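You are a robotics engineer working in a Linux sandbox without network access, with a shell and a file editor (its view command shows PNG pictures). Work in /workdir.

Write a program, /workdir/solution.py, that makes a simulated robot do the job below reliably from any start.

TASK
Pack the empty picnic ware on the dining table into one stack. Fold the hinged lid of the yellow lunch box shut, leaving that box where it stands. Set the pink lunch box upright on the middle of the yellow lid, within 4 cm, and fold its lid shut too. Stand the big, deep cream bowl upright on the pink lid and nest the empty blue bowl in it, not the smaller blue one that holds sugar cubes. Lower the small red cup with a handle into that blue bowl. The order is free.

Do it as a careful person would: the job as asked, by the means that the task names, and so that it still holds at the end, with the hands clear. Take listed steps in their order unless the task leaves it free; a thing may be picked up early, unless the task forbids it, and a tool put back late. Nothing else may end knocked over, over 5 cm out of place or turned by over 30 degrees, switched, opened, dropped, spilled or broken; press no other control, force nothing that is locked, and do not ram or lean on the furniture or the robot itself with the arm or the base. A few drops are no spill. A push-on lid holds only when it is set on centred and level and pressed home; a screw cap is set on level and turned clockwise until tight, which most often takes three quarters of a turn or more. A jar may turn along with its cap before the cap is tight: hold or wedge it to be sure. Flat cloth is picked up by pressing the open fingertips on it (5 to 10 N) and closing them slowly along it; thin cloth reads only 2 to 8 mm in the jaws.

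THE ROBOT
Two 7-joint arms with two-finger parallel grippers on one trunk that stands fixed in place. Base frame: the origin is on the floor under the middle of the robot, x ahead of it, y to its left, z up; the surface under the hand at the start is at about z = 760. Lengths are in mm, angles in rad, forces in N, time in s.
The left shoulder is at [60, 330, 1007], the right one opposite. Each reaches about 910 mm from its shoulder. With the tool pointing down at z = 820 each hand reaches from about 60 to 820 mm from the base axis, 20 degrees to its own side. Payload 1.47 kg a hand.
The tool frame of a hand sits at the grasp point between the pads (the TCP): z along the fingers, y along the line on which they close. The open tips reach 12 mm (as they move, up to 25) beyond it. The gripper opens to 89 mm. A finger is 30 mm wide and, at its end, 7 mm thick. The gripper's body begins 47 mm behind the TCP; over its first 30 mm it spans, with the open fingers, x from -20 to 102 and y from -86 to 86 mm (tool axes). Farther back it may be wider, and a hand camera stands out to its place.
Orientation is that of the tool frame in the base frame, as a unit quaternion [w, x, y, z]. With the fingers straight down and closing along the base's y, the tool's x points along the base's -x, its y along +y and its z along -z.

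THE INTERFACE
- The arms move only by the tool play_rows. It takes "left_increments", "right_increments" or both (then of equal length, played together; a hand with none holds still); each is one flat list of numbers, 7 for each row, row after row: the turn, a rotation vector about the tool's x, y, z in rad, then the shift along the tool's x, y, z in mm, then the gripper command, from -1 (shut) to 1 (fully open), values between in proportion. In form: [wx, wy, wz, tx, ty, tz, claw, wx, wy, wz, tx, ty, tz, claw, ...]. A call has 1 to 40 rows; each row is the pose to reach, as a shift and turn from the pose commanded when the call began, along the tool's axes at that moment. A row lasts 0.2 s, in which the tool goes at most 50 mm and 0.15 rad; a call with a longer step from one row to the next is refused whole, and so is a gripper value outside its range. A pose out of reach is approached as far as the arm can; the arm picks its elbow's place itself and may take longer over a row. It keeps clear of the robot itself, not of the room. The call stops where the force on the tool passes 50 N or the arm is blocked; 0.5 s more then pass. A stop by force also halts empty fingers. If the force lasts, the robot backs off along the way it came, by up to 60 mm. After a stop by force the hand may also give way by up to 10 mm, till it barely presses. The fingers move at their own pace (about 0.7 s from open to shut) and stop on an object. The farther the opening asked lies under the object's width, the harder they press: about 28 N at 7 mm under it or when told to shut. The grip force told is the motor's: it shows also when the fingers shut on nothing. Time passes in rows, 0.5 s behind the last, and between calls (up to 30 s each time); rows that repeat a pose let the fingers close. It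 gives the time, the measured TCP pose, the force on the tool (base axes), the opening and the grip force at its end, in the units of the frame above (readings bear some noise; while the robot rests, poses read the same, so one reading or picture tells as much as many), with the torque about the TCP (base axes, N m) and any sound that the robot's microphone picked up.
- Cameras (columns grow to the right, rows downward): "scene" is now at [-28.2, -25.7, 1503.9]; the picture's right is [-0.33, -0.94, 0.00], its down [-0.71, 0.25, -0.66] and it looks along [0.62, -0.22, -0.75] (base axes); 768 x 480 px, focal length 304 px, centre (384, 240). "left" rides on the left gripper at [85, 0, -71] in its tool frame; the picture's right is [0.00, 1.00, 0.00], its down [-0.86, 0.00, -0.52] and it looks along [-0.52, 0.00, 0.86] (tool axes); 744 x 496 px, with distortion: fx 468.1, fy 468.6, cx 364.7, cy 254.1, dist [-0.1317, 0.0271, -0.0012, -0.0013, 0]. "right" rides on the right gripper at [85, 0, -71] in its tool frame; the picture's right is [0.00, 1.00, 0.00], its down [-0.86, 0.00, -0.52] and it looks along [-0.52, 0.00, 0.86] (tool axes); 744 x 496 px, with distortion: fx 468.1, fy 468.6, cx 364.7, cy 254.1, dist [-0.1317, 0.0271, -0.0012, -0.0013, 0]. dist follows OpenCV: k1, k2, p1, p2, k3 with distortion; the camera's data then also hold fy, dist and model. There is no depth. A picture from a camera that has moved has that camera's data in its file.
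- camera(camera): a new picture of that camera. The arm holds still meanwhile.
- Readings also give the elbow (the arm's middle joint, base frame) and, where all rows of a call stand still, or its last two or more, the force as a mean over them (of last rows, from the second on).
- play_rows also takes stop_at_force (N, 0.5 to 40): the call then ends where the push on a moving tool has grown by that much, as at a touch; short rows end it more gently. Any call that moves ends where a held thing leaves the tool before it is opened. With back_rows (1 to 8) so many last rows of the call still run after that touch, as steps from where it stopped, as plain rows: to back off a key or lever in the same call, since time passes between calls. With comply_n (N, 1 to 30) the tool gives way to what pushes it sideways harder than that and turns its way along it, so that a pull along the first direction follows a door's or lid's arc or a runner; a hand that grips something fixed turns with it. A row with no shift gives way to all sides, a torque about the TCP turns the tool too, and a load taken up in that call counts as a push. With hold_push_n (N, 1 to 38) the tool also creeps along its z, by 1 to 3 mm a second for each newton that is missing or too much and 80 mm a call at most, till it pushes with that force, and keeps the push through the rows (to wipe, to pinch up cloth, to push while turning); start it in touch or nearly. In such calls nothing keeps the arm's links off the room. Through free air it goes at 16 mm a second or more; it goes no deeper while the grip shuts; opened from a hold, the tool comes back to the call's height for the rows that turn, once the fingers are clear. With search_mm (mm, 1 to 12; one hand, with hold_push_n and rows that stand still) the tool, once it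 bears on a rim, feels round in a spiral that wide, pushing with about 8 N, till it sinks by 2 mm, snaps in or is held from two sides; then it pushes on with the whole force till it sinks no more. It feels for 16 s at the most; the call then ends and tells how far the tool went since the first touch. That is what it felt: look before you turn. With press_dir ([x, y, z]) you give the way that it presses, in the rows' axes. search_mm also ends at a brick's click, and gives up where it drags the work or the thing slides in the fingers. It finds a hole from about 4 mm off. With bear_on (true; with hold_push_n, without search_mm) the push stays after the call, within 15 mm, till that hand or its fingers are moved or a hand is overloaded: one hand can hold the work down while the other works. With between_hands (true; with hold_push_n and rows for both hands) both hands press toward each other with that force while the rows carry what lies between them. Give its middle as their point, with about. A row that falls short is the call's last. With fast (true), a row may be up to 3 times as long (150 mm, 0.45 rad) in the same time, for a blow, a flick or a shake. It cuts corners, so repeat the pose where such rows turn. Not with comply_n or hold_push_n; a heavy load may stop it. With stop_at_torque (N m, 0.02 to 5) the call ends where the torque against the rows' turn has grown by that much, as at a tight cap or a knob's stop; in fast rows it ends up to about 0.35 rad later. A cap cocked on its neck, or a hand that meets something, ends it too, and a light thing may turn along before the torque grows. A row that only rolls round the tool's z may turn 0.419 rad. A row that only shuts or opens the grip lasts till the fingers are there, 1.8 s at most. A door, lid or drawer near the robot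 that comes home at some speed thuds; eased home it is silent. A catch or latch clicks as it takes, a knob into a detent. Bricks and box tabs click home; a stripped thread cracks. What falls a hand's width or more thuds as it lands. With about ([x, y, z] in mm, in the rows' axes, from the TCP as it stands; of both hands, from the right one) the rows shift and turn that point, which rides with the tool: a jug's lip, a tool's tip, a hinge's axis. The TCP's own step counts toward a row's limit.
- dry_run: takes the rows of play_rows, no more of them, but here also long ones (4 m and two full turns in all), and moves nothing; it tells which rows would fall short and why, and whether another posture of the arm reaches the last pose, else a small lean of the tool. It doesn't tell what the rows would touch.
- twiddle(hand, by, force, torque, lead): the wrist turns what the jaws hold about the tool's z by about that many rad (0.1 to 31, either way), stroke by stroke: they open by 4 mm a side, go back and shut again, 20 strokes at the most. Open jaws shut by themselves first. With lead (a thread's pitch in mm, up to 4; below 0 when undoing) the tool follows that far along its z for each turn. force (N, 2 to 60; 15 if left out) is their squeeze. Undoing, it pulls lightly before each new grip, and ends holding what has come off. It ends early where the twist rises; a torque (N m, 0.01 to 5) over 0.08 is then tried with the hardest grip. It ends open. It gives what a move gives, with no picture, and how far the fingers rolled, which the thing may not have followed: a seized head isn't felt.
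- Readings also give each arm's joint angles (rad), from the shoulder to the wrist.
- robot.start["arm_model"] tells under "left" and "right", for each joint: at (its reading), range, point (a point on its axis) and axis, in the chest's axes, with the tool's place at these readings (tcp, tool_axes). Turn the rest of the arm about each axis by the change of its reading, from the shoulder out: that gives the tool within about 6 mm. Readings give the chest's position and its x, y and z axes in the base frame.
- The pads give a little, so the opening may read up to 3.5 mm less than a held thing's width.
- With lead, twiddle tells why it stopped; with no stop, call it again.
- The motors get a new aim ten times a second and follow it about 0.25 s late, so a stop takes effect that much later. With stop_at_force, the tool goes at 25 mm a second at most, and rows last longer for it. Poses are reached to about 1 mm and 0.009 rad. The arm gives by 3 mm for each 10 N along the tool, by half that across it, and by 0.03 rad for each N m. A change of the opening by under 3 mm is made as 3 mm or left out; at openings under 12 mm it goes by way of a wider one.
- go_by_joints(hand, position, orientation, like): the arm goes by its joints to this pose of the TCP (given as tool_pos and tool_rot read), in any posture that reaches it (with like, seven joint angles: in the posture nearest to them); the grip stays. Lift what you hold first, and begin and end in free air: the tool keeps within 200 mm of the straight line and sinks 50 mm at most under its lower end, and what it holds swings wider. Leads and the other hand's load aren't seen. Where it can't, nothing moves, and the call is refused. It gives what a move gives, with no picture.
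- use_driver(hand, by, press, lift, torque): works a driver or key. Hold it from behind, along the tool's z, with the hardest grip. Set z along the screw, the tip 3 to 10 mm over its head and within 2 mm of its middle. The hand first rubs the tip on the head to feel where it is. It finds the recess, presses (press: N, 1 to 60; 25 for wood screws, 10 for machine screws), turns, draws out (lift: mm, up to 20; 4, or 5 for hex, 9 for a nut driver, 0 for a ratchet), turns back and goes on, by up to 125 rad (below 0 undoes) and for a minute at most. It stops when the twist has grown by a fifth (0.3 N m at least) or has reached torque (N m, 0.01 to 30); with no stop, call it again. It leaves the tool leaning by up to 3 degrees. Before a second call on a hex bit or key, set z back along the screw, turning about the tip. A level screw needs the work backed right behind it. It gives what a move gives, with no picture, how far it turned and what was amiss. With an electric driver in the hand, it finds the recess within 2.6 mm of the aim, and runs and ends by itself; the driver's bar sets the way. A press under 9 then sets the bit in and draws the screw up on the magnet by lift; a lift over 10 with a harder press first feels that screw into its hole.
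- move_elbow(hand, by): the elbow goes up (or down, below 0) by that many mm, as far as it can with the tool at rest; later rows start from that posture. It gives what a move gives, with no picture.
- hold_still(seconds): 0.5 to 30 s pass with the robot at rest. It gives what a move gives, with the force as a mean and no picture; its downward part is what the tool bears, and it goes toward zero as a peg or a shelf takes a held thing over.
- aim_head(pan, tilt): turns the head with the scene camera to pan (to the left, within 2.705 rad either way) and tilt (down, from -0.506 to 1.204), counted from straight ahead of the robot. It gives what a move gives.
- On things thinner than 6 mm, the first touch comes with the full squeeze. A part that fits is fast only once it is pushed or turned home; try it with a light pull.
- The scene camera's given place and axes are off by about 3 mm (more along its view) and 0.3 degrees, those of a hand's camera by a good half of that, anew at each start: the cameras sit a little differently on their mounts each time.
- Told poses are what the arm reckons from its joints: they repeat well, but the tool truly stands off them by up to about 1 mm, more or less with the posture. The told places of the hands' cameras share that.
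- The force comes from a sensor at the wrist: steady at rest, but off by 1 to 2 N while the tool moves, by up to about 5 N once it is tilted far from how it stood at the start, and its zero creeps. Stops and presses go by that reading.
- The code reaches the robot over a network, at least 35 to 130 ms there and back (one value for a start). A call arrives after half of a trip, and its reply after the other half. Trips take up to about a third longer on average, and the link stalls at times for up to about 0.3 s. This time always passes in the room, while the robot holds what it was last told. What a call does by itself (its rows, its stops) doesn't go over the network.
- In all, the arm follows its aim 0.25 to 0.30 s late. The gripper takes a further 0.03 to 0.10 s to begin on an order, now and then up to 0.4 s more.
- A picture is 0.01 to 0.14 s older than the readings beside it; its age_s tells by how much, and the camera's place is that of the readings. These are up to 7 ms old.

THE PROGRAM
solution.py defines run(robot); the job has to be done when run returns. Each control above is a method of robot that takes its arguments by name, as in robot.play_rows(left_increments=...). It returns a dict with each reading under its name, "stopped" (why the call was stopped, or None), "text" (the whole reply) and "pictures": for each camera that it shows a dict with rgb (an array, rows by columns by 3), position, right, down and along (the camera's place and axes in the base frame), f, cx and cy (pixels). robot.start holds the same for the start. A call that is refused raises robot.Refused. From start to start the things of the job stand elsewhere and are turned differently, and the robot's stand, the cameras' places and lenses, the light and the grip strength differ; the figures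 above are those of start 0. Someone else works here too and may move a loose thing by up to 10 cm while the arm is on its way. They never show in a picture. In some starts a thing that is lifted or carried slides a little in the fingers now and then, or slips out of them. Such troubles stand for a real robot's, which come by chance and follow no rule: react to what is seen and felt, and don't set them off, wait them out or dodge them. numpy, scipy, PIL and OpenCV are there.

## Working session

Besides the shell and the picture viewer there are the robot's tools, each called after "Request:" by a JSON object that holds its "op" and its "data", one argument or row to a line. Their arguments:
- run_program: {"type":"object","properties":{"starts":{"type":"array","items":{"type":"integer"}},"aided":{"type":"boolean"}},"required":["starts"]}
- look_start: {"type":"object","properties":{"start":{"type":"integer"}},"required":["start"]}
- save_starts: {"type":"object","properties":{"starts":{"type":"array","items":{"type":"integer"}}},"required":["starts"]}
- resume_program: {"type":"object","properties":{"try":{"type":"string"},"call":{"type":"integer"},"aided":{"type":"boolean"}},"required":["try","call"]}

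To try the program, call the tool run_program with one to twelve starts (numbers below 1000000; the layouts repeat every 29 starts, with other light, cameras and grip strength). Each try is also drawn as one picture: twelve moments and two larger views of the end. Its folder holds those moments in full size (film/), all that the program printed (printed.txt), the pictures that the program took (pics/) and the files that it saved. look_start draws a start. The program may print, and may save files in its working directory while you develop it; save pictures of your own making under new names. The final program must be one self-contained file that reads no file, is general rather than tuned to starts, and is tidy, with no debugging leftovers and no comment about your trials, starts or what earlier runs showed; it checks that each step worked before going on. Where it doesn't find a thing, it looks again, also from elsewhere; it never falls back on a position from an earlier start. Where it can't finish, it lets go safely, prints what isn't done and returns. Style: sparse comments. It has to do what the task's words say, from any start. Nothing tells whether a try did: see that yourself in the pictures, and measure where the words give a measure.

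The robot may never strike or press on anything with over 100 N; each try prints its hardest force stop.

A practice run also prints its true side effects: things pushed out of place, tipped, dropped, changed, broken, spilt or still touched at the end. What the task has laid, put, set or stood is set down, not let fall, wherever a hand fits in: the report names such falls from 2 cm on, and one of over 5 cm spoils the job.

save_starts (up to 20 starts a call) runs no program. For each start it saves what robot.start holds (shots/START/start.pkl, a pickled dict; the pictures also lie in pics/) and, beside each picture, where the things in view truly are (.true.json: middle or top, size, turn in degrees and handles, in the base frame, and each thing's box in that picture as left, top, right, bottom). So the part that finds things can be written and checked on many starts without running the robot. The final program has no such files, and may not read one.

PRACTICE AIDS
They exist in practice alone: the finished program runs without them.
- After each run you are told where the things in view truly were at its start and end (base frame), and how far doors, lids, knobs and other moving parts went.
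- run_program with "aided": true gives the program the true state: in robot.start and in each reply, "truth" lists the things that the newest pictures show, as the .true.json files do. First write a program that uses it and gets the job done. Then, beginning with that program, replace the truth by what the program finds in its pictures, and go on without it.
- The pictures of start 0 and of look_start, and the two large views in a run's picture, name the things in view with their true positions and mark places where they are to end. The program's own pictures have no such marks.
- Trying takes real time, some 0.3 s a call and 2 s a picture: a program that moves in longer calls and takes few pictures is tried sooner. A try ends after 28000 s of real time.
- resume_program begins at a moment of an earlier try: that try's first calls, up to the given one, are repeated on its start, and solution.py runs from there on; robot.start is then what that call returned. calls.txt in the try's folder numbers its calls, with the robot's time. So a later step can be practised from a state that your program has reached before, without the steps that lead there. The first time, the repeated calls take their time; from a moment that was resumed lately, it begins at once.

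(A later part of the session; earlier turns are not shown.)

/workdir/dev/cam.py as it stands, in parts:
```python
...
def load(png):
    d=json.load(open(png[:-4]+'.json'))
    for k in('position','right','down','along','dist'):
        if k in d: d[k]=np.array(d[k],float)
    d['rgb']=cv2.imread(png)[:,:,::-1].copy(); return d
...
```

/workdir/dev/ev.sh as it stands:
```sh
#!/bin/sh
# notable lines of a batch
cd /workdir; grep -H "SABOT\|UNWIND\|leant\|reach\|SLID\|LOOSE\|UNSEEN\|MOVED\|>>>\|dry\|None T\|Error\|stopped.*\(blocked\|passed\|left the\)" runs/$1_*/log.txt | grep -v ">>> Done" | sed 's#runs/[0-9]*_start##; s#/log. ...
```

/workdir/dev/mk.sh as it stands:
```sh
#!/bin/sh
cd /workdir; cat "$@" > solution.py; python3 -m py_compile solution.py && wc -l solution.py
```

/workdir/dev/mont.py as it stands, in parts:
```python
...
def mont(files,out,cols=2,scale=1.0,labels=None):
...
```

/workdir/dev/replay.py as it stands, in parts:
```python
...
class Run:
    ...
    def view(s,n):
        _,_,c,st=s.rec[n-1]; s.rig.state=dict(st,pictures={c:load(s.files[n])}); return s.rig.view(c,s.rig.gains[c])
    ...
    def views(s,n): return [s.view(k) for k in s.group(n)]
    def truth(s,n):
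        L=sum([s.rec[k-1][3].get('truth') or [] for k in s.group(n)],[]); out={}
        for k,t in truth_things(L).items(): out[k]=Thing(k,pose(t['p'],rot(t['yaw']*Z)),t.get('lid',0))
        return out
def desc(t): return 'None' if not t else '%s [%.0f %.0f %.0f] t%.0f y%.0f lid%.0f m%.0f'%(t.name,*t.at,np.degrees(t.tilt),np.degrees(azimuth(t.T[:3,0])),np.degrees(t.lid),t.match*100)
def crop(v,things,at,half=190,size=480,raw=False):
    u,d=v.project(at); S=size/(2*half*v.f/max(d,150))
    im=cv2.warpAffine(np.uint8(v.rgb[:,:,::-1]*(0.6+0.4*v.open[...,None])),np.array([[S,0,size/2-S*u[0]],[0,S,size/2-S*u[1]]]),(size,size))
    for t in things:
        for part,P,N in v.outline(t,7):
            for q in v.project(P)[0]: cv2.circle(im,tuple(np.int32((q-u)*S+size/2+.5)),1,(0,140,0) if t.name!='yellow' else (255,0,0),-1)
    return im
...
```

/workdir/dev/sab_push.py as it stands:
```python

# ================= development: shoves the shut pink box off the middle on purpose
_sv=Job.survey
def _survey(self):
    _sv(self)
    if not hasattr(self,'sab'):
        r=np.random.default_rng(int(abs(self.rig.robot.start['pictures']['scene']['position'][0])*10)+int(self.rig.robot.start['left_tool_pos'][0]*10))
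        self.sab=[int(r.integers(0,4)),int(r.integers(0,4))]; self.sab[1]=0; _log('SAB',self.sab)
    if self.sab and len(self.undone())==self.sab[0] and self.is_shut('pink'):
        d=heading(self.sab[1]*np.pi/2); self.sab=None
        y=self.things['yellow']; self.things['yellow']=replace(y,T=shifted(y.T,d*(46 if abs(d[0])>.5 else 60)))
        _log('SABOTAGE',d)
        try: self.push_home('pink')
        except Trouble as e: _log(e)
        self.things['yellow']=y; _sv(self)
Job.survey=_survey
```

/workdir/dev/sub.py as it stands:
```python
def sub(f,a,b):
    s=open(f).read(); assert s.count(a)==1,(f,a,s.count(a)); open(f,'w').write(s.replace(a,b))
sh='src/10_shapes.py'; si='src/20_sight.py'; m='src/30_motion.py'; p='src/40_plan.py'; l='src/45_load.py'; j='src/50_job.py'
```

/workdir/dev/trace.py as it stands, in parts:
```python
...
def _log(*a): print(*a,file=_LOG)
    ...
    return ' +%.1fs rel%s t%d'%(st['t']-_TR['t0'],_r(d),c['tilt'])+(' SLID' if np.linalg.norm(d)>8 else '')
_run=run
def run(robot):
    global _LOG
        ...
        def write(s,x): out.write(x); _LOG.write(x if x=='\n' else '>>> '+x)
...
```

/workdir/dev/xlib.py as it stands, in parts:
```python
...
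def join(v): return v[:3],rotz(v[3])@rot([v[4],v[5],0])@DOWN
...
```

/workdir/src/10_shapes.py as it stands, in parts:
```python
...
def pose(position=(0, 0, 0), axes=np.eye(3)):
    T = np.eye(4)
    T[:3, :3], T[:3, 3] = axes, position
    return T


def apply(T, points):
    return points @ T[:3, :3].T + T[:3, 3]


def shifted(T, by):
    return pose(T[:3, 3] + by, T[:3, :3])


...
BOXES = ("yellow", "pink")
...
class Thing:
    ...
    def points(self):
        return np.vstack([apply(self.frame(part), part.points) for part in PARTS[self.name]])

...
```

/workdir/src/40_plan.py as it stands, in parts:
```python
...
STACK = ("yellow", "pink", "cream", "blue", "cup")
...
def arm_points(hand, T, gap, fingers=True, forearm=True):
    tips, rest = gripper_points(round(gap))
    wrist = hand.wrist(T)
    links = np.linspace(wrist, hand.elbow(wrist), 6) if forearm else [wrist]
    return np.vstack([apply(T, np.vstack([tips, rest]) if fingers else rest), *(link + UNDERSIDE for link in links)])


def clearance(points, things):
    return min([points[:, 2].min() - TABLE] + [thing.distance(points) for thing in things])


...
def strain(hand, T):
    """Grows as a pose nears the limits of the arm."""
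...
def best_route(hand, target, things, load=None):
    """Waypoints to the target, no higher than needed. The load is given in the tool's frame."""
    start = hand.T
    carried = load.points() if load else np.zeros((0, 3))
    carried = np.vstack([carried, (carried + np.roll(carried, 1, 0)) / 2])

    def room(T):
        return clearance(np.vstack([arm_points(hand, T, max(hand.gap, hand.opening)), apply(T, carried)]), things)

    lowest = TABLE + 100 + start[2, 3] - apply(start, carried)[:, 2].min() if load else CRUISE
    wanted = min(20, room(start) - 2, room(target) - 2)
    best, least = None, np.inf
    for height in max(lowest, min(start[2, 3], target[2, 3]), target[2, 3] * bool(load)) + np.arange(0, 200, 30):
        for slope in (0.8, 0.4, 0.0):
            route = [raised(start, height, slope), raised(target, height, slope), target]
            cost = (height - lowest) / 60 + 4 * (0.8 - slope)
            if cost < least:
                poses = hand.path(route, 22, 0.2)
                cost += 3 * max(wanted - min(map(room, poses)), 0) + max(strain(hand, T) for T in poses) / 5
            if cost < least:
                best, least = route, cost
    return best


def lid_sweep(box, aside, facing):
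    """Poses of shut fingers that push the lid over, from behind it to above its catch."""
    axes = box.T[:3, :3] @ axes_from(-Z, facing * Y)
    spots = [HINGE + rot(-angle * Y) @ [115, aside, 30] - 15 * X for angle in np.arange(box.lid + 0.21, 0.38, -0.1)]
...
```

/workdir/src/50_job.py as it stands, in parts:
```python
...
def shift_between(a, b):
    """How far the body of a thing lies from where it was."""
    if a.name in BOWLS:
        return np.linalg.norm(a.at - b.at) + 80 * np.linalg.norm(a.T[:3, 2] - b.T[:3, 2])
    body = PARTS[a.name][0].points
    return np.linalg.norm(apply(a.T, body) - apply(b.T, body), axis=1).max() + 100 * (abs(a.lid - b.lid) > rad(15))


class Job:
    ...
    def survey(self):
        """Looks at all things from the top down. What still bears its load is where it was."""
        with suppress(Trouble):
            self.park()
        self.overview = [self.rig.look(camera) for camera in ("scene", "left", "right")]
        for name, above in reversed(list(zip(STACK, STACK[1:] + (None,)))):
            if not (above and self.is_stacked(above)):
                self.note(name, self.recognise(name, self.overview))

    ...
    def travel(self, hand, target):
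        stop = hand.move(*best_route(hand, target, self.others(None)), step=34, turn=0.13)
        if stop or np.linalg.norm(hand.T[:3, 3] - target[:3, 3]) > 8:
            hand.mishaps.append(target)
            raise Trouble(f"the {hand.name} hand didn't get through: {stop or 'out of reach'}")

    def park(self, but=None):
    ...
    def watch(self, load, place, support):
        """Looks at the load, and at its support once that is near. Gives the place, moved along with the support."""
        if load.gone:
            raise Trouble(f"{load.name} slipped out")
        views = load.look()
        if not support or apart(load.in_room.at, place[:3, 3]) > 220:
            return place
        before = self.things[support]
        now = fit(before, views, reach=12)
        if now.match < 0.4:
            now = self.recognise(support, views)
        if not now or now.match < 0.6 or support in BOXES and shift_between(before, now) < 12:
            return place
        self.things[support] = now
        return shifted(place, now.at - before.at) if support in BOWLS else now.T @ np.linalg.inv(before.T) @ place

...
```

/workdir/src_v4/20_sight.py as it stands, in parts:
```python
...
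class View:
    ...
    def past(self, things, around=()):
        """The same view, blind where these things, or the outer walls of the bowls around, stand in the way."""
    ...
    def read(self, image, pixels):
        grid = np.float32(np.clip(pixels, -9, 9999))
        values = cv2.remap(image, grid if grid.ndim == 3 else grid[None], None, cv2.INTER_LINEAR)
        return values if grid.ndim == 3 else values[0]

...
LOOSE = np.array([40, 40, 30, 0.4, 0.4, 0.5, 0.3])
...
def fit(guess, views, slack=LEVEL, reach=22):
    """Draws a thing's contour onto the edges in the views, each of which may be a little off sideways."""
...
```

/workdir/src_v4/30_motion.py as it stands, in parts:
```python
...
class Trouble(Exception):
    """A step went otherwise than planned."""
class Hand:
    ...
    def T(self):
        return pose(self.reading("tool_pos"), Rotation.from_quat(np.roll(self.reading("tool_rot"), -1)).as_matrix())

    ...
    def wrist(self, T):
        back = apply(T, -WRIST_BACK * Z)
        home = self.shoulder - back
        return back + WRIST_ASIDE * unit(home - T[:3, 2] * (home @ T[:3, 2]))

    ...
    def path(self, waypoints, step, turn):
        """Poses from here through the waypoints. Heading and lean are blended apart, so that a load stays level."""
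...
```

Request:
{"op": "run_program", "data": {
  "starts": [2,10,20,5],
  "aided": true
}}

```text
start 2: the program ran to its end; ended at 357 s after 200 calls; force stops 0; side effects: none; picture: runs/030_start2/film.png
truly, at the start (base frame, mm): lunch box lid middle [328.0, -100.0, 870.0], turned to 105.0 degrees (shut 0.0, open 105.0); lunch box middle [429.0, 221.0, 781.0], turned -152.0 degrees; second lunch box lid middle [481.0, 122.0, 870.0], turned to 105.0 degrees (shut 0.0, open 105.0); mixing bowl middle [660.0, -214.0, 795.0], turned -79.0 degrees; soup bowl middle [684.0, 157.0, 791.0], turned -94.0 degrees; coffee cup middle [646.0, 326.0, 788.0], turned -149.0 degrees; lunch box middle [440.0, -100.0, 781.0], turned 90.0 degrees
truly, at the end (base frame, mm): lunch box lid middle [443.0, -100.0, 827.0], turned to -0.0 degrees (shut 0.0, open 105.0); lunch box middle [445.0, -95.0, 856.0], turned 87.0 degrees; second lunch box lid middle [447.0, -95.0, 901.0], turned to -0.0 degrees (shut 0.0, open 105.0); mixing bowl middle [437.0, -92.0, 944.0], turned -88.0 degrees; soup bowl middle [434.0, -90.0, 944.0], turned -112.0 degrees; coffee cup middle [427.0, -96.0, 947.0], turned -139.0 degrees; nutcracker lever middle [630.0, 628.0, 939.0], turned to 0.2 degrees (shut 0.0, open 60.0)
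truly, parts that move: lunch box lid turns from 0 (shut) to 105 (open) degrees: 105 at the start, -0 to 105 on the way, -0 at the end; second lunch box lid turns from 0 (shut) to 105 (open) degrees: 105 at the start, -0 to 105 on the way, -0 at the end; nutcracker lever turns from 0 (shut) to 60 (open) degrees: 0 at the start, 0 to 0.2 on the way, 0.2 at the end; music box lid turns from 0 (shut) to 100 (open) degrees: -0 at the start, -0 to -0 on the way, -0 at the end; coffee mill crank turns from 0 (shut) to 360 (open) degrees: 0 at the start, 0 to 0 on the way, 0 at the end; music box crank turns from 0 (shut) to 360 (open) degrees: 0 at the start, 0 to 0 on the way, 0 at the end; metronome weight slides from 0 (shut) to 90 (open) mm: 45 at the start, 45 to 45 on the way, 45 at the end; metronome catch slides from 0 (shut) to 20 (open) mm: 0 at the start, 0 to 0 on the way, 0 at the end
Done.

start 10: the program ran to its end; ended at 606 s after 349 calls; force stops 0; side effects: lunch box was pushed out of place; picture: runs/030_start10/film.png
truly, at the start (base frame, mm): lunch box lid middle [378.0, -100.0, 870.0], turned to 105.0 degrees (shut 0.0, open 105.0); lunch box middle [398.0, 160.0, 781.0], turned 79.0 degrees; second lunch box lid middle [288.0, 181.0, 870.0], turned to 105.0 degrees (shut 0.0, open 105.0); mixing bowl middle [682.0, -214.0, 795.0], turned -173.0 degrees; soup bowl middle [697.0, 125.0, 791.0], turned 59.0 degrees; coffee cup middle [797.0, 410.0, 788.0], turned 163.0 degrees; music box lid middle [668.0, -430.0, 840.0], turned to -0.0 degrees (shut 0.0, open 100.0); music box crank middle [680.0, -457.0, 800.0], turned to 0.0 degrees (shut 0.0, open 360.0); music box middle [670.0, -430.0, 797.0], turned -90.0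 degrees; lunch box middle [490.0, -100.0, 781.0], turned 90.0 degrees; tea glass middle [850.0, -420.0, 803.0], turned 90.0 degrees; coffee mill crank middle [890.0, -183.0, 861.0], turned to 0.0 degrees (shut 0.0, open 360.0); coffee bean jar middle [870.0, -270.0, 810.0], turned -90.0 degrees
truly, at the end (base frame, mm): lunch box lid middle [423.0, -167.0, 67.0], turned to -0.0 degrees (shut 0.0, open 105.0); lunch box middle [420.0, -73.0, 781.0], turned 85.0 degrees; second lunch box lid middle [423.0, -74.0, 827.0], turned to -0.0 degrees (shut 0.0, open 105.0); mixing bowl middle [655.0, -99.0, 795.0], turned -159.0 degrees; soup bowl middle [652.0, -98.0, 796.0], turned 62.0 degrees; coffee cup middle [657.0, -96.0, 790.0], turned 127.0 degrees
truly, parts that move: lunch box lid turns from 0 (shut) to 105 (open) degrees: 105 at the start, -0 to 105 on the way, -0 at the end; second lunch box lid turns from 0 (shut) to 105 (open) degrees: 105 at the start, -0 to 105 on the way, -0 at the end; music box lid turns from 0 (shut) to 100 (open) degrees: -0 at the start, -0 to -0 on the way, -0 at the end; music box crank turns from 0 (shut) to 360 (open) degrees: 0 at the start, 0 to 0 on the way, 0 at the end; coffee mill crank turns from 0 (shut) to 360 (open) degrees: 0 at the start, 0 to 0 on the way, 0 at the end; metronome weight slides from 0 (shut) to 90 (open) mm: 45 at the start, 45 to 45 on the way, 45 at the end; soda stand head slides from 0 (shut) to 150 (open) mm: 0 at the start, 0 to 0 on the way, 0 at the end; nutcracker lever turns from 0 (shut) to 60 (open) degrees: 0 at the start, 0 to 0 on the way, 0 at the end
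shut the yellow lid: yellow is not to be seen
shut the yellow lid: yellow is not to be seen
shut the yellow lid: yellow is not to be seen
shut the yellow lid: yellow is not to be seen
shut the yellow lid: yellow is not to be seen
shut the yellow lid: yellow is not to be seen
shut the yellow lid: yellow is not to be seen
Not done: shut the yellow lid; set the pink box on the yellow one; stand the cream bowl on the pink lid; lower the cup into the blue bowl

start 20: the program ran to its end; ended at 292 s after 171 calls; force stops 0; side effects: none; picture: runs/030_start20/film.png
truly, at the start (base frame, mm): lunch box lid middle [378.0, -200.0, 870.0], turned to 105.0 degrees (shut 0.0, open 105.0); lunch box middle [492.0, 203.0, 781.0], turned -163.0 degrees; second lunch box lid middle [524.0, 96.0, 870.0], turned to 105.0 degrees (shut 0.0, open 105.0); mixing bowl middle [689.0, -291.0, 795.0], turned 106.0 degrees; soup bowl middle [758.0, 9.0, 791.0], turned 97.0 degrees; coffee cup middle [710.0, 242.0, 788.0], turned -15.0 degrees; lunch box middle [490.0, -200.0, 781.0], turned 90.0 degrees
truly, at the end (base frame, mm): lunch box lid middle [493.0, -200.0, 827.0], turned to -0.0 degrees (shut 0.0, open 105.0); lunch box middle [545.0, -197.0, 856.0], turned 89.0 degrees; second lunch box lid middle [548.0, -197.0, 901.0], turned to -0.0 degrees (shut 0.0, open 105.0); mixing bowl middle [542.0, -197.0, 944.0], turned 102.0 degrees; soup bowl middle [540.0, -197.0, 944.0], turned 100.0 degrees; coffee cup middle [544.0, -202.0, 947.0], turned -41.0 degrees; nutcracker lever middle [680.0, 529.0, 939.0], turned to 0.0 degrees (shut 0.0, open 60.0)
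truly, parts that move: lunch box lid turns from 0 (shut) to 105 (open) degrees: 105 at the start, -0 to 105 on the way, -0 at the end; second lunch box lid turns from 0 (shut) to 105 (open) degrees: 105 at the start, -0 to 105 on the way, -0 at the end; nutcracker lever turns from 0 (shut) to 60 (open) degrees: 0 at the start, 0 to 0 on the way, 0 at the end; music box lid turns from 0 (shut) to 100 (open) degrees: -0 at the start, -0 to -0 on the way, -0 at the end; coffee mill crank turns from 0 (shut) to 360 (open) degrees: 0 at the start, 0 to 0 on the way, 0 at the end; music box crank turns from 0 (shut) to 360 (open) degrees: 0 at the start, 0 to 0 on the way, 0 at the end; soda stand head slides from 0 (shut) to 150 (open) mm: 0 at the start, 0 to 0 on the way, 0 at the end
set the pink box on the yellow one: pink slipped out
Done.

start 5: the program ran to its end; ended at 287 s after 166 calls; force stops 0; side effects: none; picture: runs/030_start5/film.png
truly, at the start (base frame, mm): lunch box lid middle [278.0, -100.0, 870.0], turned to 105.0 degrees (shut 0.0, open 105.0); lunch box middle [301.0, 284.0, 781.0], turned -40.0 degrees; second lunch box lid middle [373.0, 369.0, 870.0], turned to 105.0 degrees (shut 0.0, open 105.0); mixing bowl middle [586.0, -97.0, 795.0], turned -117.0 degrees; soup bowl middle [593.0, 133.0, 791.0], turned -88.0 degrees; coffee cup middle [710.0, 279.0, 788.0], turned 97.0 degrees; lunch box middle [390.0, -100.0, 781.0], turned 90.0 degrees
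truly, at the end (base frame, mm): lunch box lid middle [393.0, -100.0, 827.0], turned to -0.0 degrees (shut 0.0, open 105.0); lunch box middle [395.0, -99.0, 856.0], turned 89.0 degrees; second lunch box lid middle [398.0, -99.0, 901.0], turned to -0.0 degrees (shut 0.0, open 105.0); mixing bowl middle [391.0, -102.0, 944.0], turned -118.0 degrees; soup bowl middle [390.0, -100.0, 944.0], turned -113.0 degrees; coffee cup middle [386.0, -93.0, 947.0], turned 121.0 degrees; nutcracker lever middle [580.0, 628.0, 939.0], turned to 0.0 degrees (shut 0.0, open 60.0); music box lid middle [568.0, -430.0, 840.0], turned to -0.0 degrees (shut 0.0, open 100.0)
truly, parts that move: lunch box lid turns from 0 (shut) to 105 (open) degrees: 105 at the start, -0 to 105 on the way, -0 at the end; second lunch box lid turns from 0 (shut) to 105 (open) degrees: 105 at the start, -0 to 105 on the way, -0 at the end; nutcracker lever turns from 0 (shut) to 60 (open) degrees: 0 at the start, 0 to 0 on the way, 0 at the end; music box lid turns from 0 (shut) to 100 (open) degrees: -0 at the start, -0 to -0 on the way, -0 at the end; coffee mill crank turns from 0 (shut) to 360 (open) degrees: 0 at the start, 0 to 0 on the way, 0 at the end; music box crank turns from 0 (shut) to 360 (open) degrees: 0 at the start, 0 to 0 on the way, 0 at the end; soda stand head slides from 0 (shut) to 150 (open) mm: 0 at the start, 0 to 0 on the way, 0 at the end; soda siphon stand gas button slides from 0 (shut) to 6 (open) mm: -0 at the start, -0 to -0 on the way, -0 at the end
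Done.
```

```bash
cd /workdir; sed -n '/SABOTAGE/,$p' runs/030_start10/log.txt | head -48 | cut -c1-210; echo ......; grep -n "SAB\|see \|near \|>>>\|held" runs/030_start20/log.txt | cut -c1-150
```

```text
SABOTAGE [1. 0. 0.]
   #135 t236 l n40 [348 -65 1065] F[1.4, 0.7, 0.1] g0.0  
   #136 t238 l n6 [351 -95 927] F[1.2, 1.0, 0.4] g0.0  
   #137 t241 l n8 [382 -94 875] F[1.7, 1.1, 0.2] g0.0 stop=4.0 
   #138 t244 l n12 [439 -93 876] F[-1.0, 1.3, 0.3] g0.0 stop=12 
   #139 t246 l n6 [382 -94 876] F[1.5, 0.4, -0.2] g0.0  
   #140 t247 l n4 [350 -94 927] F[1.0, 1.1, 0.0] g0.0  
   #141 t256 l n40 [314 428 1174] F[-0.4, -1.1, -0.8] g0.0  
   #142 t257 l n6 [311 500 1190] F[-0.1, 0.0, -0.5] g0.0  
 see #145 cup[527 -87 945] t0 y132 m85 T[524 -91 947] t0 y142
 see #145 blue[533 -95 943] t0 m89 T[531 -96 944] t0
 see #145 cream[534 -96 943] t0 m51 T[533 -97 944] t0
 see #145 pink[533 -93 854] t0 y-0 lid0 m79 T[531 -95 856] y0 lid-0 t0
 see #145 yellow[491 -97 781] t0 y-180 lid0 m68 T[490 -100 782] y0 lid-0
   #146 t268 r n24 [659 -126 927] F[-0.7, -0.3, -0.3] g0.0  
   #147 t271 r n8 [641 -103 876] F[-0.6, -0.6, -0.4] g0.0 stop=4.0 heard: thud
   #148 t274 r n12 [584 -103 876] F[-0.3, -0.5, -0.3] g0.0 stop=12 
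   #149 t275 r n6 [641 -102 875] F[-0.1, -0.4, -0.3] g0.0  
   #150 t277 r n5 [660 -127 927] F[-0.3, -0.2, -0.1] g0.0  
   #151 t283 r n24 [313 -501 1192] F[-0.4, -0.2, -0.4] g0.0  
 see #154 cup[675 -79 778] t81 y67 m71 T[657 -96 790] t84 y133
 see #154 blue[656 -95 791] t0 m84 T[652 -98 796] t0
 see #154 cream None T[655 -99 795] t0
 see #154 pink[422 -72 781] t0 y-6 lid0 m98 T[420 -73 781] y-5 lid-0 t0
 see #154 yellow None T[421 -167 22] y-10 lid-0
   #155 t289 l n11 [470 261 1169] F[0.1, -0.3, 0.4] g0.0  
 see #157 yellow None T[421 -167 22] y-10 lid-0
   #158 t293 l n11 [310 500 1191] F[0.0, -0.2, -0.5] g0.0  
   #159 t296 r n11 [469 -260 1169] F[0.0, -0.2, -0.4] g0.0  
 see #161 yellow None T[421 -167 22] y-10 lid-0
   #162 t299 r n11 [310 -501 1190] F[0.0, -0.2, -0.5] g0.0  
   #163 t304 l n16 [471 61 1168] F[0.2, -0.7, 0.4] g0.0  
 see #165 yellow None T[421 -167 22] y-10 lid-0
   #166 t308 l n16 [311 501 1190] F[0.0, 0.0, -0.3] g0.0  
   #167 t312 r n16 [469 -60 1171] F[-0.1, -0.4, -0.3] g0.0  
 see #169 yellow None T[421 -167 22] y-10 lid-0
   #170 t317 r n16 [308 -500 1189] F[-0.4, -0.4, -0.4] g0.0  
   #171 t320 l n15 [470 421 1170] F[0.3, -0.6, 0.2] g0.0  
 see #173 yellow None T[421 -167 22] y-10 lid-0
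   #174 t324 l n15 [310 500 1189] F[0.0, 0.1, -0.2] g0.0  
   #175 t328 r n15 [471 -420 1170] F[-0.1, -0.4, -0.2] g0.0  
 see #177 yellow None T[421 -167 22] y-10 lid-0
>>> shut the yellow lid: yellow is not to be seen
   #178 t332 r n15 [310 -500 1190] F[-0.4, -0.5, -0.3] g0.0  
 see #181 cup[674 -80 778] t81 y66 m75 T[657 -96 790] t84 y133
 see #181 blue[657 -94 791] t0 m88 T[652 -98 796] t0
 see #181 cream[655 -98 795] t0 m46 T[655 -99 795] t0
 see #181 pink[422 -72 781] t0 y-6 lid0 m98 T[420 -73 781] y-5 lid-0 t0
......
5: see #8 cup[708 242 788] t0 y-15 m74 T[710 242 788] t0 y-16
6: see #8 blue[756 11 791] t0 m85 T[758 9 791] t0
7: see #8 cream[687 -288 796] t0 m94 T[689 -291 795] t0
8: see #8 pink[492 203 781] t0 y106 lid105 m92 T[492 203 781] y106 lid105 t0
9: see #8 yellow[488 -196 781] t0 y0 lid105 m95 T[490 -200 782] y0 lid105
10:SAB [0, 0]
12: near #10 yellow[490 -202 781] t0 y0 lid105 m99 T[490 -200 781] y0 lid105 t0 
20: see #20 cup[710 240 788] t0 y-15 m87 T[710 242 788] t0 y-16
21: see #20 blue[757 10 791] t0 m83 T[758 9 791] t0
22: see #20 cream[686 -288 796] t0 m94 T[689 -291 795] t0
23: see #20 pink[492 203 781] t0 y106 lid105 m94 T[492 203 781] y106 lid105 t0
24: see #20 yellow[489 -197 781] t0 y0 lid0 m96 T[490 -200 782] y0 lid-0
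27: near #22 pink[494 201 781] t0 y107 lid107 m88 T[492 203 781] y106 lid105 t0 
29: near #24 pink[494 200 781] t0 y107 lid100 m95 T[492 203 781] y106 lid105 t0 
34: held #30 pink[496 199 808] t5 y106 lid102 m92 T[494 200 804] y105 lid105 t6 
35:   #31 t70 r n18 [403 146 894] F[0.0, -0.1, 0.8] g0.0  stopped in row 4 (right hand): the held thing left the tool; the commanded pose is now the m
39:>>> set the pink box on the yellow one: pink slipped out
41: see #38 cup[708 242 788] t0 y-15 m84 T[710 242 788] t0 y-16
42: see #38 blue[756 11 791] t0 m85 T[758 9 791] t0
43: see #38 cream[686 -288 796] t0 m94 T[689 -291 795] t0
44: see #38 pink[502 197 781] t0 y115 lid105 m94 T[502 196 782] y115 lid105 t0
45: see #38 yellow[489 -197 781] t0 y0 lid0 m93 T[490 -200 782] y0 lid-0
48: near #40 pink[504 195 781] t0 y115 lid107 m90 T[502 196 782] y115 lid105 t0 
50: near #42 pink[505 194 781] t0 y116 lid99 m94 T[502 196 782] y115 lid105 t0 
55: held #48 pink[504 194 807] t4 y116 lid104 m96 T[502 196 805] y116 lid105 t5 
57: held #51 pink[543 -60 890] t4 y45 lid103 m92 T[541 -58 890] y45 lid105 t3 
59: held #54 pink[505 -199 893] t2 y0 lid102 m92 T[504 -197 894] y1 lid105 t2 
66: see #63 cup[708 241 788] t0 y-15 m87 T[710 242 788] t0 y-16
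67: see #63 blue[755 10 791] t0 m85 T[758 9 791] t0
68: see #63 cream[687 -288 796] t0 m89 T[689 -291 795] t0
69: see #63 pink[502 -193 855] t0 y1 lid105 m96 T[504 -196 856] y1 lid105 t0
71: near #65 pink[503 -197 855] t0 y1 lid105 m100 T[504 -196 856] y1 lid105 t0 
80: see #76 cup[711 240 788] t0 y-15 m88 T[710 242 788] t0 y-16
81: see #76 blue[756 10 791] t0 m83 T[758 9 791] t0
82: see #76 cream[687 -288 796] t0 m92 T[689 -291 795] t0
83: see #76 pink[502 -193 855] t0 y1 lid0 m96 T[503 -195 856] y1 lid-0 t0
86: near #78 cream[687 -290 796] t0 m96 T[689 -291 795] t0 
88: near #80 cream[687 -290 796] t0 m96 T[689 -291 795] t0 
93: held #86 cream[688 -290 824] t0 m89 T[686 -292 824] t1 
95: held #89 cream[651 -269 983] t0 m89 T[648 -270 983] t1 
97: held #92 cream[500 -194 980] t0 m87 T[498 -196 980] t1 
104: see #101 cup[708 241 788] t0 y-15 m85 T[710 242 788] t0 y-16
105: see #101 blue[757 10 791] t0 m84 T[758 9 791] t0
106: see #101 cream[498 -194 943] t0 m85 T[498 -196 944] t0
109: near #103 blue[758 11 791] t0 m98 T[758 9 791] t0 
111: near #105 blue[758 12 791] t0 m98 T[758 9 791] t0 
116: held #111 blue[758 12 824] t1 m93 T[757 11 821] t1 
118: held #114 blue[550 -52 1069] t4 m89 T[549 -53 1065] t5 
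120: held #117 blue[498 -196 1058] t14 m80 T[497 -198 1055] t15 
127: see #126 cup[709 241 788] t0 y-15 m84 T[710 242 788] t0 y-16
128: see #126 blue[498 -193 943] t0 m93 T[498 -196 944] t0
131: near #128 cup[712 240 788] t0 y-15 m99 T[710 242 788] t0 y-16 
133: near #130 cup[713 240 788] t0 y-15 m97 T[710 242 788] t0 y-16 
138: held #136 cup[713 239 821] t1 y-15 m90 T[710 241 819] t1 y-14 
140: held #139 cup[534 68 1045] t3 y-21 m91 T[530 71 1043] t4 y-22 
142: held #142 cup[522 -42 1044] t5 y-29 m94 T[518 -38 1041] t7 y-30 
144: held #145 cup[504 -202 1042] t2 y-41 m97 T[500 -199 1040] t7 y-41 
151: see #154 cup[502 -198 945] t0 y-42 m91 T[503 -200 947] t0 y-41
152:SABOTAGE [1. 0. 0.]
161: see #165 cup[511 -190 946] t2 y-169 m82 T[544 -202 947] t0 y-40
162:>>> Done.
```

View /workdir/runs/030_start10/film.png

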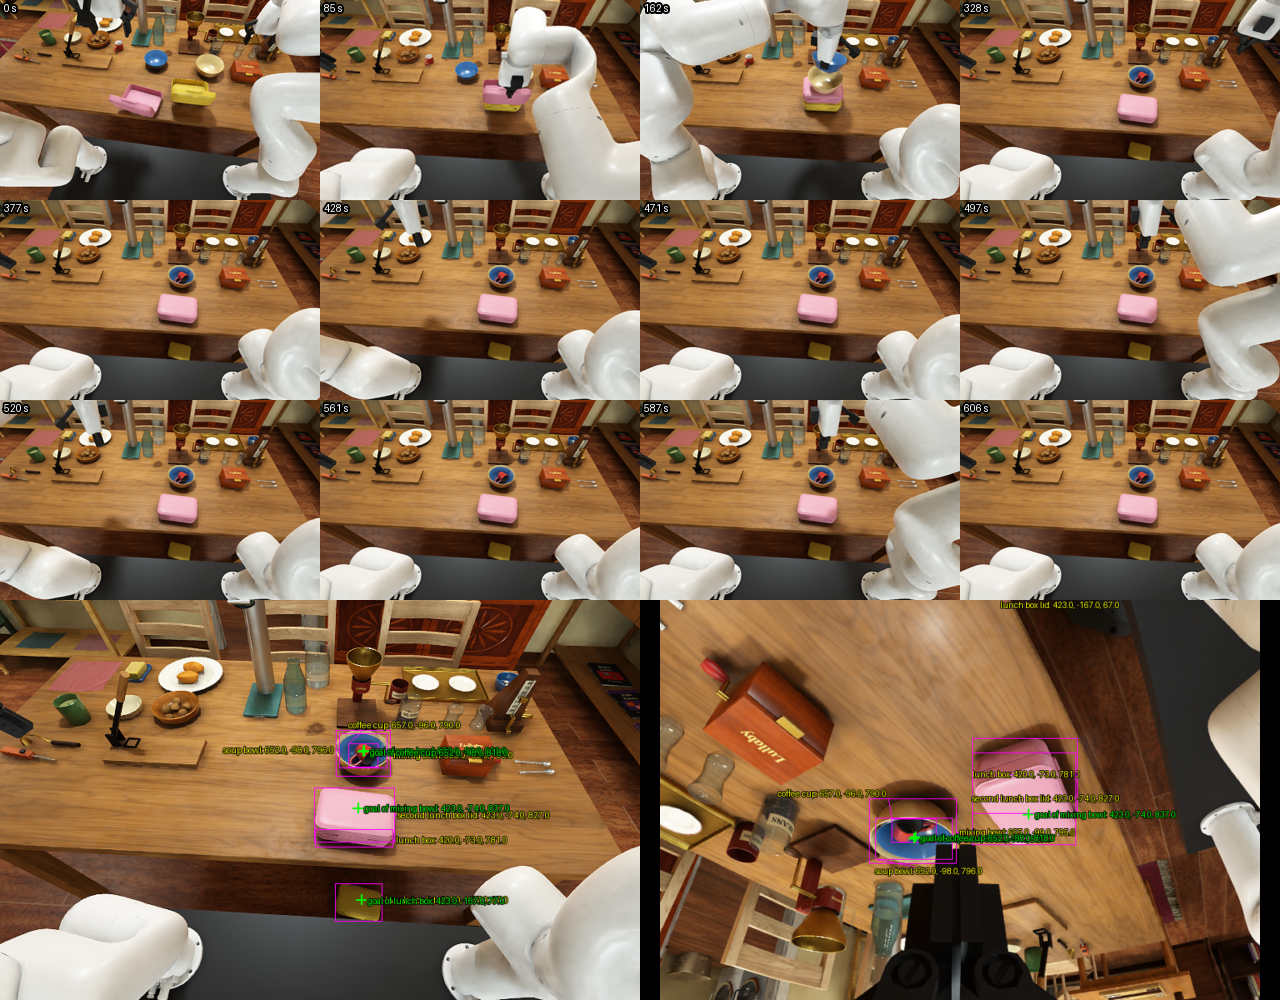

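```bash
cd /workdir && cat dev/pic.py; ls runs/030_start20/pics | head -30 | tr '\n' ' '; cat > dev/lib.py <<'E'
import pickle,json,glob,numpy as np
from PIL import Image
exec(''.join(open(f).read() for f in sorted(glob.glob('/workdir/src/*.py'))))
def load_pic(path):
    d=json.load(open(path[:-4]+'.json')); d['rgb']=np.array(Image.open(path).convert('RGB')); return d
class Replay:
    """A rig at a recorded call of a try."""
    def __init__(s,run):
        s.dir='/workdir/runs/'+run; s.rec={n:(c,cam,st) for n,c,cam,st in pickle.load(open(s.dir+'/rec.pkl','rb'))}
        s.files=sorted(glob.glob(s.dir+'/pics/*.png')); s.cams=[n for n in sorted(s.rec) if s.rec[n][0]=='camera']
E
python3 - <<'E'
exec(open('/workdir/dev/lib.py').read())
r=Replay('030_start20'); print(len(r.files),len(r.cams),r.cams[:12]); print(open(r.files[5][:-4]+'.json').read()[:600])
E
ls dev
```

```text
import sys; sys.path.insert(0,'dev')
from replay import *
ims=[];lab=[]
for a in sys.argv[2:]:
    d,ns=a.split(':'); R=Run(d)
    for n in map(int,ns.split(',')): ims.append(R.files[n]); lab.append(f'{d} #{n} t{R.rec[n-1][3]["t"]:.1f}')
mont(ims,'view/a.png',int(sys.argv[1]),0.62,lab)
000_left.json 000_left.png 000_right.json 000_right.png 000_scene.json 000_scene.png 008_scene.json 008_scene.png 009_left.json 009_left.png 010_right.json 010_right.png 013_right.json 013_right.png 024_scene.json 024_scene.png 025_left.json 025_left.png 026_right.json 026_right.png 030_right.json 030_right.png 032_right.json 032_right.png 038_right.json 038_right.png 039_scene.json 039_scene.png 047_scene.json 047_scene.png 70 67 [6, 7, 8, 10, 18, 19, 20, 22, 24, 29, 30, 36]
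{"position": [253.6, -587.6, 1226.3], "right": [-0.8465, 0.5324, 0.0003], "down": [0.3278, 0.5208, 0.7883], "along": [0.4195, 0.6673, -0.6153], "f": 468.1, "cx": 364.7, "cy": 254.1, "fy": 468.6, "dist": [-0.1317, 0.0271, -0.0012, -0.0013, 0], "model": "radial", "age_s": 0.026}
cam.py
clean_v2.py
cups.py
ev.sh
g1.py
g2.py
g3.py
j.py
j2.py
kin.py
lab.py
lg.sh
lib.py
mk.sh
mont.py
nest.py
p1.py
p2.py
pic.py
replay.py
res.py
sab.py
sab_cup.py
sab_end.py
sab_push.py
sub.py
summ.py
t1.py
t10.py
t11.py
t12.py
t13.py
t2.py
t3.py
t4.py
t5.py
t6.py
t7.py
t8.py
t9.py
trace.py
x1.py
x2.py
x20.py
x21.py
x3.py
x4.py
x5.py
x88.py
xlib.py
```

```bash
cd /workdir && rm dev/lib.py && cat dev/replay.py && sed -n '53,64p' runs/030_start20/log.txt | cut -c1-170 && python3 dev/pic.py 2 030_start20:50,51,53,54
```

```text
import sys,os; sys.path.insert(0,'dev')
from t1 import *
for f in sorted(glob.glob('src/[45]?_*.py')): exec(open(f).read())
class Run:
    def __init__(s,d):
        s.d=d=glob.glob(f'runs/{d}*')[0] if not os.path.isdir(d) else d
        s.rec=pickle.load(open(d+'/rec.pkl','rb')); s.cams=[r for r in s.rec if r[1]=='camera']
        s.files=dict(zip([r[0] for r in s.cams],sorted(f for f in glob.glob(d+'/pics/*.png') if '/000_' not in f)))
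        st=dict(s.rec[0][3]); st['pictures']={c:load(f'{d}/pics/000_{c}.png') for c in('scene','left','right')}
        s.rig=Rig(Fake(st))
    def view(s,n):
        _,_,c,st=s.rec[n-1]; s.rig.state=dict(st,pictures={c:load(s.files[n])}); return s.rig.view(c,s.rig.gains[c])
    def group(s,n):
        ns=[n]
        while s.rec[ns[0]-2][1]=='camera' and s.rec[ns[0]-2][2] not in [s.rec[k-1][2] for k in ns]: ns.insert(0,ns[0]-1)
        return ns
    def views(s,n): return [s.view(k) for k in s.group(n)]
    def truth(s,n):
        L=sum([s.rec[k-1][3].get('truth') or [] for k in s.group(n)],[]); out={}
        for k,t in truth_things(L).items(): out[k]=Thing(k,pose(t['p'],rot(t['yaw']*Z)),t.get('lid',0))
        return out
def desc(t): return 'None' if not t else '%s [%.0f %.0f %.0f] t%.0f y%.0f lid%.0f m%.0f'%(t.name,*t.at,np.degrees(t.tilt),np.degrees(azimuth(t.T[:3,0])),np.degrees(t.lid),t.match*100)
def crop(v,things,at,half=190,size=480,raw=False):
    u,d=v.project(at); S=size/(2*half*v.f/max(d,150))
    im=cv2.warpAffine(np.uint8(v.rgb[:,:,::-1]*(0.6+0.4*v.open[...,None])),np.array([[S,0,size/2-S*u[0]],[0,S,size/2-S*u[1]]]),(size,size))
    for t in things:
        for part,P,N in v.outline(t,7):
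            for q in v.project(P)[0]: cv2.circle(im,tuple(np.int32((q-u)*S+size/2+.5)),1,(0,140,0) if t.name!='yellow' else (255,0,0),-1)
    return im
if __name__=='__main__':
    R=Run(sys.argv[1]); ims=[]
    for n in map(int,sys.argv[3:]):
        V=R.views(n); T=R.truth(n); names=sys.argv[2].split(',')
        for k in names: print(n,desc(T[k]),'|',desc(fit(T[k],V)),'|',desc(fit(T[k],V,reach=8)))
        ims+=[crop(v,[T[k] for k in names],T[names[0]].middle+30*Z) for v in V]
    mont(ims,'view/a.png',3 if len(ims)%3==0 else 4,1)
   #45 t97 r n1 [422 127 798] F[-0.6, 0.4, 0.6] g5.3  
   #46 t99 r n5 [422 127 829] F[-0.3, -0.3, -2.7] g4.8   +1.6s rel[1 -1 8] t5 SLID
 held #48 pink[504 194 807] t4 y116 lid104 m96 T[502 196 805] y116 lid105 t5 
   #49 t103 r n18 [449 -6 910] F[0.0, 0.2, -2.9] g4.8   +6.0s rel[1 -2 8] t3 SLID
 held #51 pink[543 -60 890] t4 y45 lid103 m92 T[541 -58 890] y45 lid105 t3 
   #52 t106 r n11 [474 -93 908] F[-0.1, 0.5, -3.0] g4.8   +9.1s rel[2 -1 8] t2 SLID
 held #54 pink[505 -199 893] t2 y0 lid102 m92 T[504 -197 894] y1 lid105 t2 
   #55 t107 r n1 [471 -92 909] F[-0.2, -0.1, -2.8] g4.8   +10.1s rel[1 -1 8] t4 SLID
   #56 t110 r n17 [472 -93 874] F[0.0, 0.1, -2.7] g4.8 stop=3.5 stopped in row 11 (right hand): TOUCH +13.0s rel[0 -2 8] t3 SLID
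   #57 t111 r n1 [472 -93 874] F[0.0, 0.1, 0.0] g22.0  
   #58 t113 r n7 [469 -84 913] F[0.1, 0.0, 0.1] g22.0  
   #59 t114 r n3 [466 -76 956] F[0.0, 0.0, 0.0] g22.0  
```

View /workdir/view/a.png

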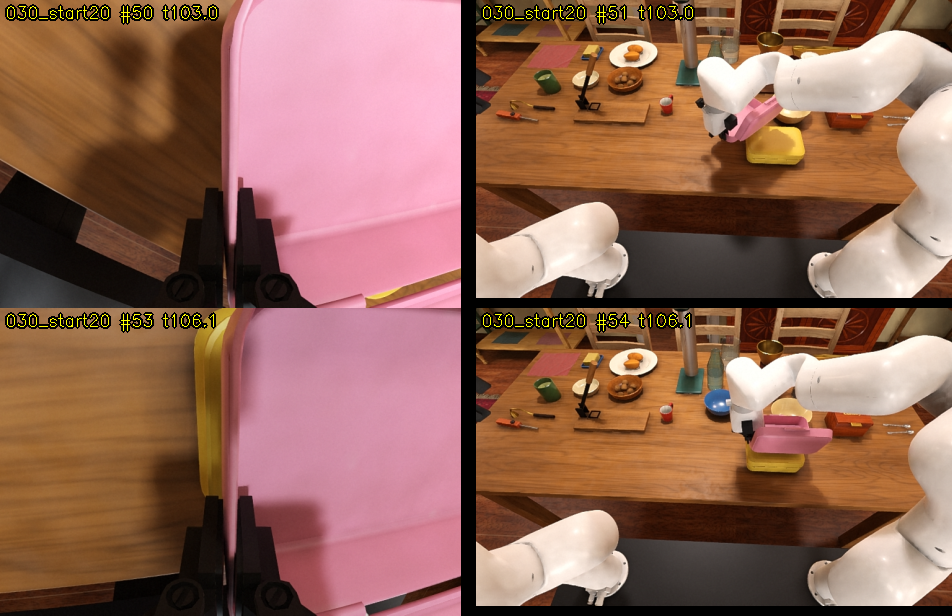

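```bash
cd /workdir && cat > dev/t14.py <<'E'
import sys; sys.path.insert(0,'dev')
from replay import *
R=Run('030_start20')
for n in(51,54):
    V=R.views(n); T=R.truth(n); pk=fit(replace(T['pink'],T=shifted(T['pink'].T,0*Z)),V,LOOSE,8); print(desc(pk))
    W=[v.past([pk]) for v in V]
    y=Thing('yellow',pose([489,-197,760]))
    for vs,l in((W,'both'),(W[:1],'hand'),(W[1:],'scene')): print(n,l,desc(fit(y,vs,reach=12)))
    if n==51:
        f=fit(y,W,reach=12); mont([crop(v,[f],f.middle+30*Z) for v in W],'view/a.png',2,1)
E
python3 dev/t14.py
```

```text
pink [539 -64 868] t1 y47 lid106 m65
51 both yellow [501 -200 760] t0 y-0 lid0 m90
51 hand yellow [486 -207 760] t0 y2 lid0 m1
51 scene yellow [503 -198 760] t0 y0 lid0 m92
pink [493 -201 862] t6 y-1 lid107 m66
54 both yellow [503 -197 760] t0 y0 lid0 m91
54 hand yellow [489 -197 760] t0 y0 lid0 m0
54 scene yellow [504 -198 760] t0 y0 lid0 m99
```

View /workdir/view/a.png

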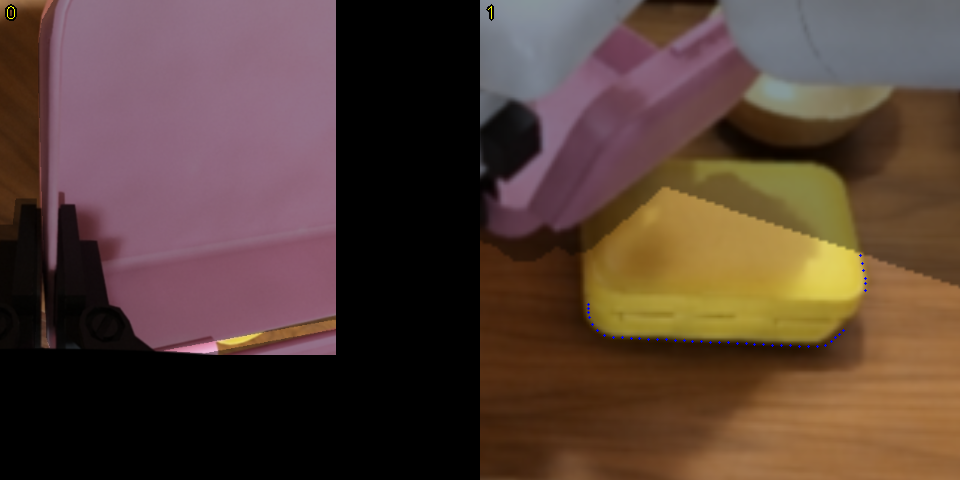

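```bash
cd /workdir && cat > dev/t15.py <<'E'
import sys; sys.path.insert(0,'dev')
from replay import *
R=Run('030_start10'); R.view(145); h=R.rig.hands[1]
R2=Run('030_start10'); R2.rig.state=dict(R2.rec[145][3]); goal=R2.rig.hands[1].T
print(np.round(goal,2))
T=[Thing('yellow',pose([490,-100,760])),Thing('pink',pose([533,-93,834])),Thing('cream',pose([534,-96,908])),Thing('blue',pose([533,-95,913]))]
h.opening=0
r=best_route(h,goal,T); print([np.round(x[:3,3]) for x in r])
for P in h.path(r,34,0.13):
    print(np.round(P[:3,3]),round(clearance(arm_points(h,P,0),T)),round(clearance(arm_points(h,P,0,forearm=False),T)),round(strain(h,P)))
print(R2.rec[145][3]['right_joint angles'],R2.rec[145][3]['right_elbow'],h.wrist(goal))
E
python3 dev/t15.py
```

```text
[[ 9.500e-01 -0.000e+00 -3.100e-01  6.589e+02]
 [ 1.300e-01 -9.100e-01  4.000e-01 -1.262e+02]
 [-2.800e-01 -4.200e-01 -8.600e-01  9.272e+02]
 [ 0.000e+00  0.000e+00  0.000e+00  1.000e+00]]
[array([ 310., -501., 1188.]), array([ 583., -112., 1120.]), array([ 659., -126.,  927.])]
[ 310. -501. 1188.] 100 100 1
[ 325. -479. 1184.] 100 100 1
[ 340. -457. 1180.] 100 100 1
[ 355. -436. 1177.] 100 100 1
[ 370. -414. 1173.] 100 100 1
[ 386. -393. 1169.] 100 100 1
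[ 401. -371. 1165.] 100 100 1
[ 416. -349. 1162.] 100 100 1
[ 431. -328. 1158.] 100 100 1
[ 446. -306. 1154.] 100 100 1
[ 462. -285. 1150.] 100 100 1
[ 477. -263. 1146.] 100 100 1
[ 492. -241. 1143.] 100 100 1
[ 507. -220. 1139.] 100 100 2
[ 522. -198. 1135.] 100 100 2
[ 538. -177. 1131.] 100 100 2
[ 553. -155. 1128.] 100 100 4
[ 568. -133. 1124.] 100 100 8
[ 583. -112. 1120.] 100 100 16
[ 594. -114. 1092.] 84 84 14
[ 605. -116. 1065.] 55 55 13
[ 616. -118. 1037.] 27 27 12
[ 626. -120. 1010.] 4 4 12
[ 637. -122.  982.] -3 -3 12
[ 648. -124.  955.] 14 14 13
[ 659. -126.  927.] 30 30 14
[-0.199, 0.995, 0.784, 0.908, -0.126, 1.587, 0.295] [328.1, -345.9, 1135.2] [ 666.16952111 -251.59037163 1153.05262621]
```

```bash
cd /workdir && python3 - <<'E'
exec(open('dev/sub.py').read())
sub(p,'''                poses = hand.path(route, 22, 0.2)
                cost += 3 * max(wanted - min(map(room, poses)), 0) + max(strain(hand, T) for T in poses) / 5
            if cost < least:
                best, least = route, cost
    return best
''','''                poses = hand.path(route, 22, 0.2)
                tightest = min(map(room, poses))
                cost += 3 * max(wanted - tightest, 0) + max(strain(hand, T) for T in poses) / 5
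                if cost < least and tightest > min(wanted - 6, 8):
                    best, least = route, cost
    if not best:
        hand.mishaps.append(target)
        raise Trouble(f"the {hand.name} hand has no free way")
    return best
''')
sub(j,'''        """Looks at all things from the top down. What still bears its load is where it was."""
''','''        """Looks at all things. What still bears a box or a bowl in its middle is where it was."""
''')
sub(j,'''        for name, above in reversed(list(zip(STACK, STACK[1:] + (None,)))):
''','''        for name, above in (("blue", None), ("cream", "blue"), ("pink", "cream"), ("yellow", "pink"), ("cup", None)):
''')
sub(j,'support in BOXES and shift_between(before, now) < 12','support in BOXES and shift_between(before, now) < 18')
sub(j,'''raise Trouble(f"the {hand.name} hand didn't get through: {stop or 'out of reach'}")
            turn_back''','''raise Trouble(f"{load.name} didn't get through: {stop or 'out of reach'}")
            turn_back''')
s=open('dev/trace.py').read()
s=s.replace('''_run=run
''','''_br0=best_route
def best_route(hand,target,things,load=None):
    r=_br0(hand,target,things,load); c=load.points() if load else np.zeros((0,3))
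    q=[clearance(np.vstack([arm_points(hand,T,max(hand.gap,hand.opening)),apply(T,c)]),things) for T in hand.path(r,22,0.2)]
    if min(q)<19: _log(' ROUTE tight %.0f ends %.0f %.0f'%(min(q),q[0],q[-1]),load.name if load else '')
    return r
_run=run
''')
open('dev/trace.py','w').write(s)
E
sed -i 's/SABOT\\|/SABOT\\|ROUTE\\|/' dev/ev.sh; dev/mk.sh src/*.py dev/trace.py dev/sab_push.py
```

```text
1486 solution.py
```

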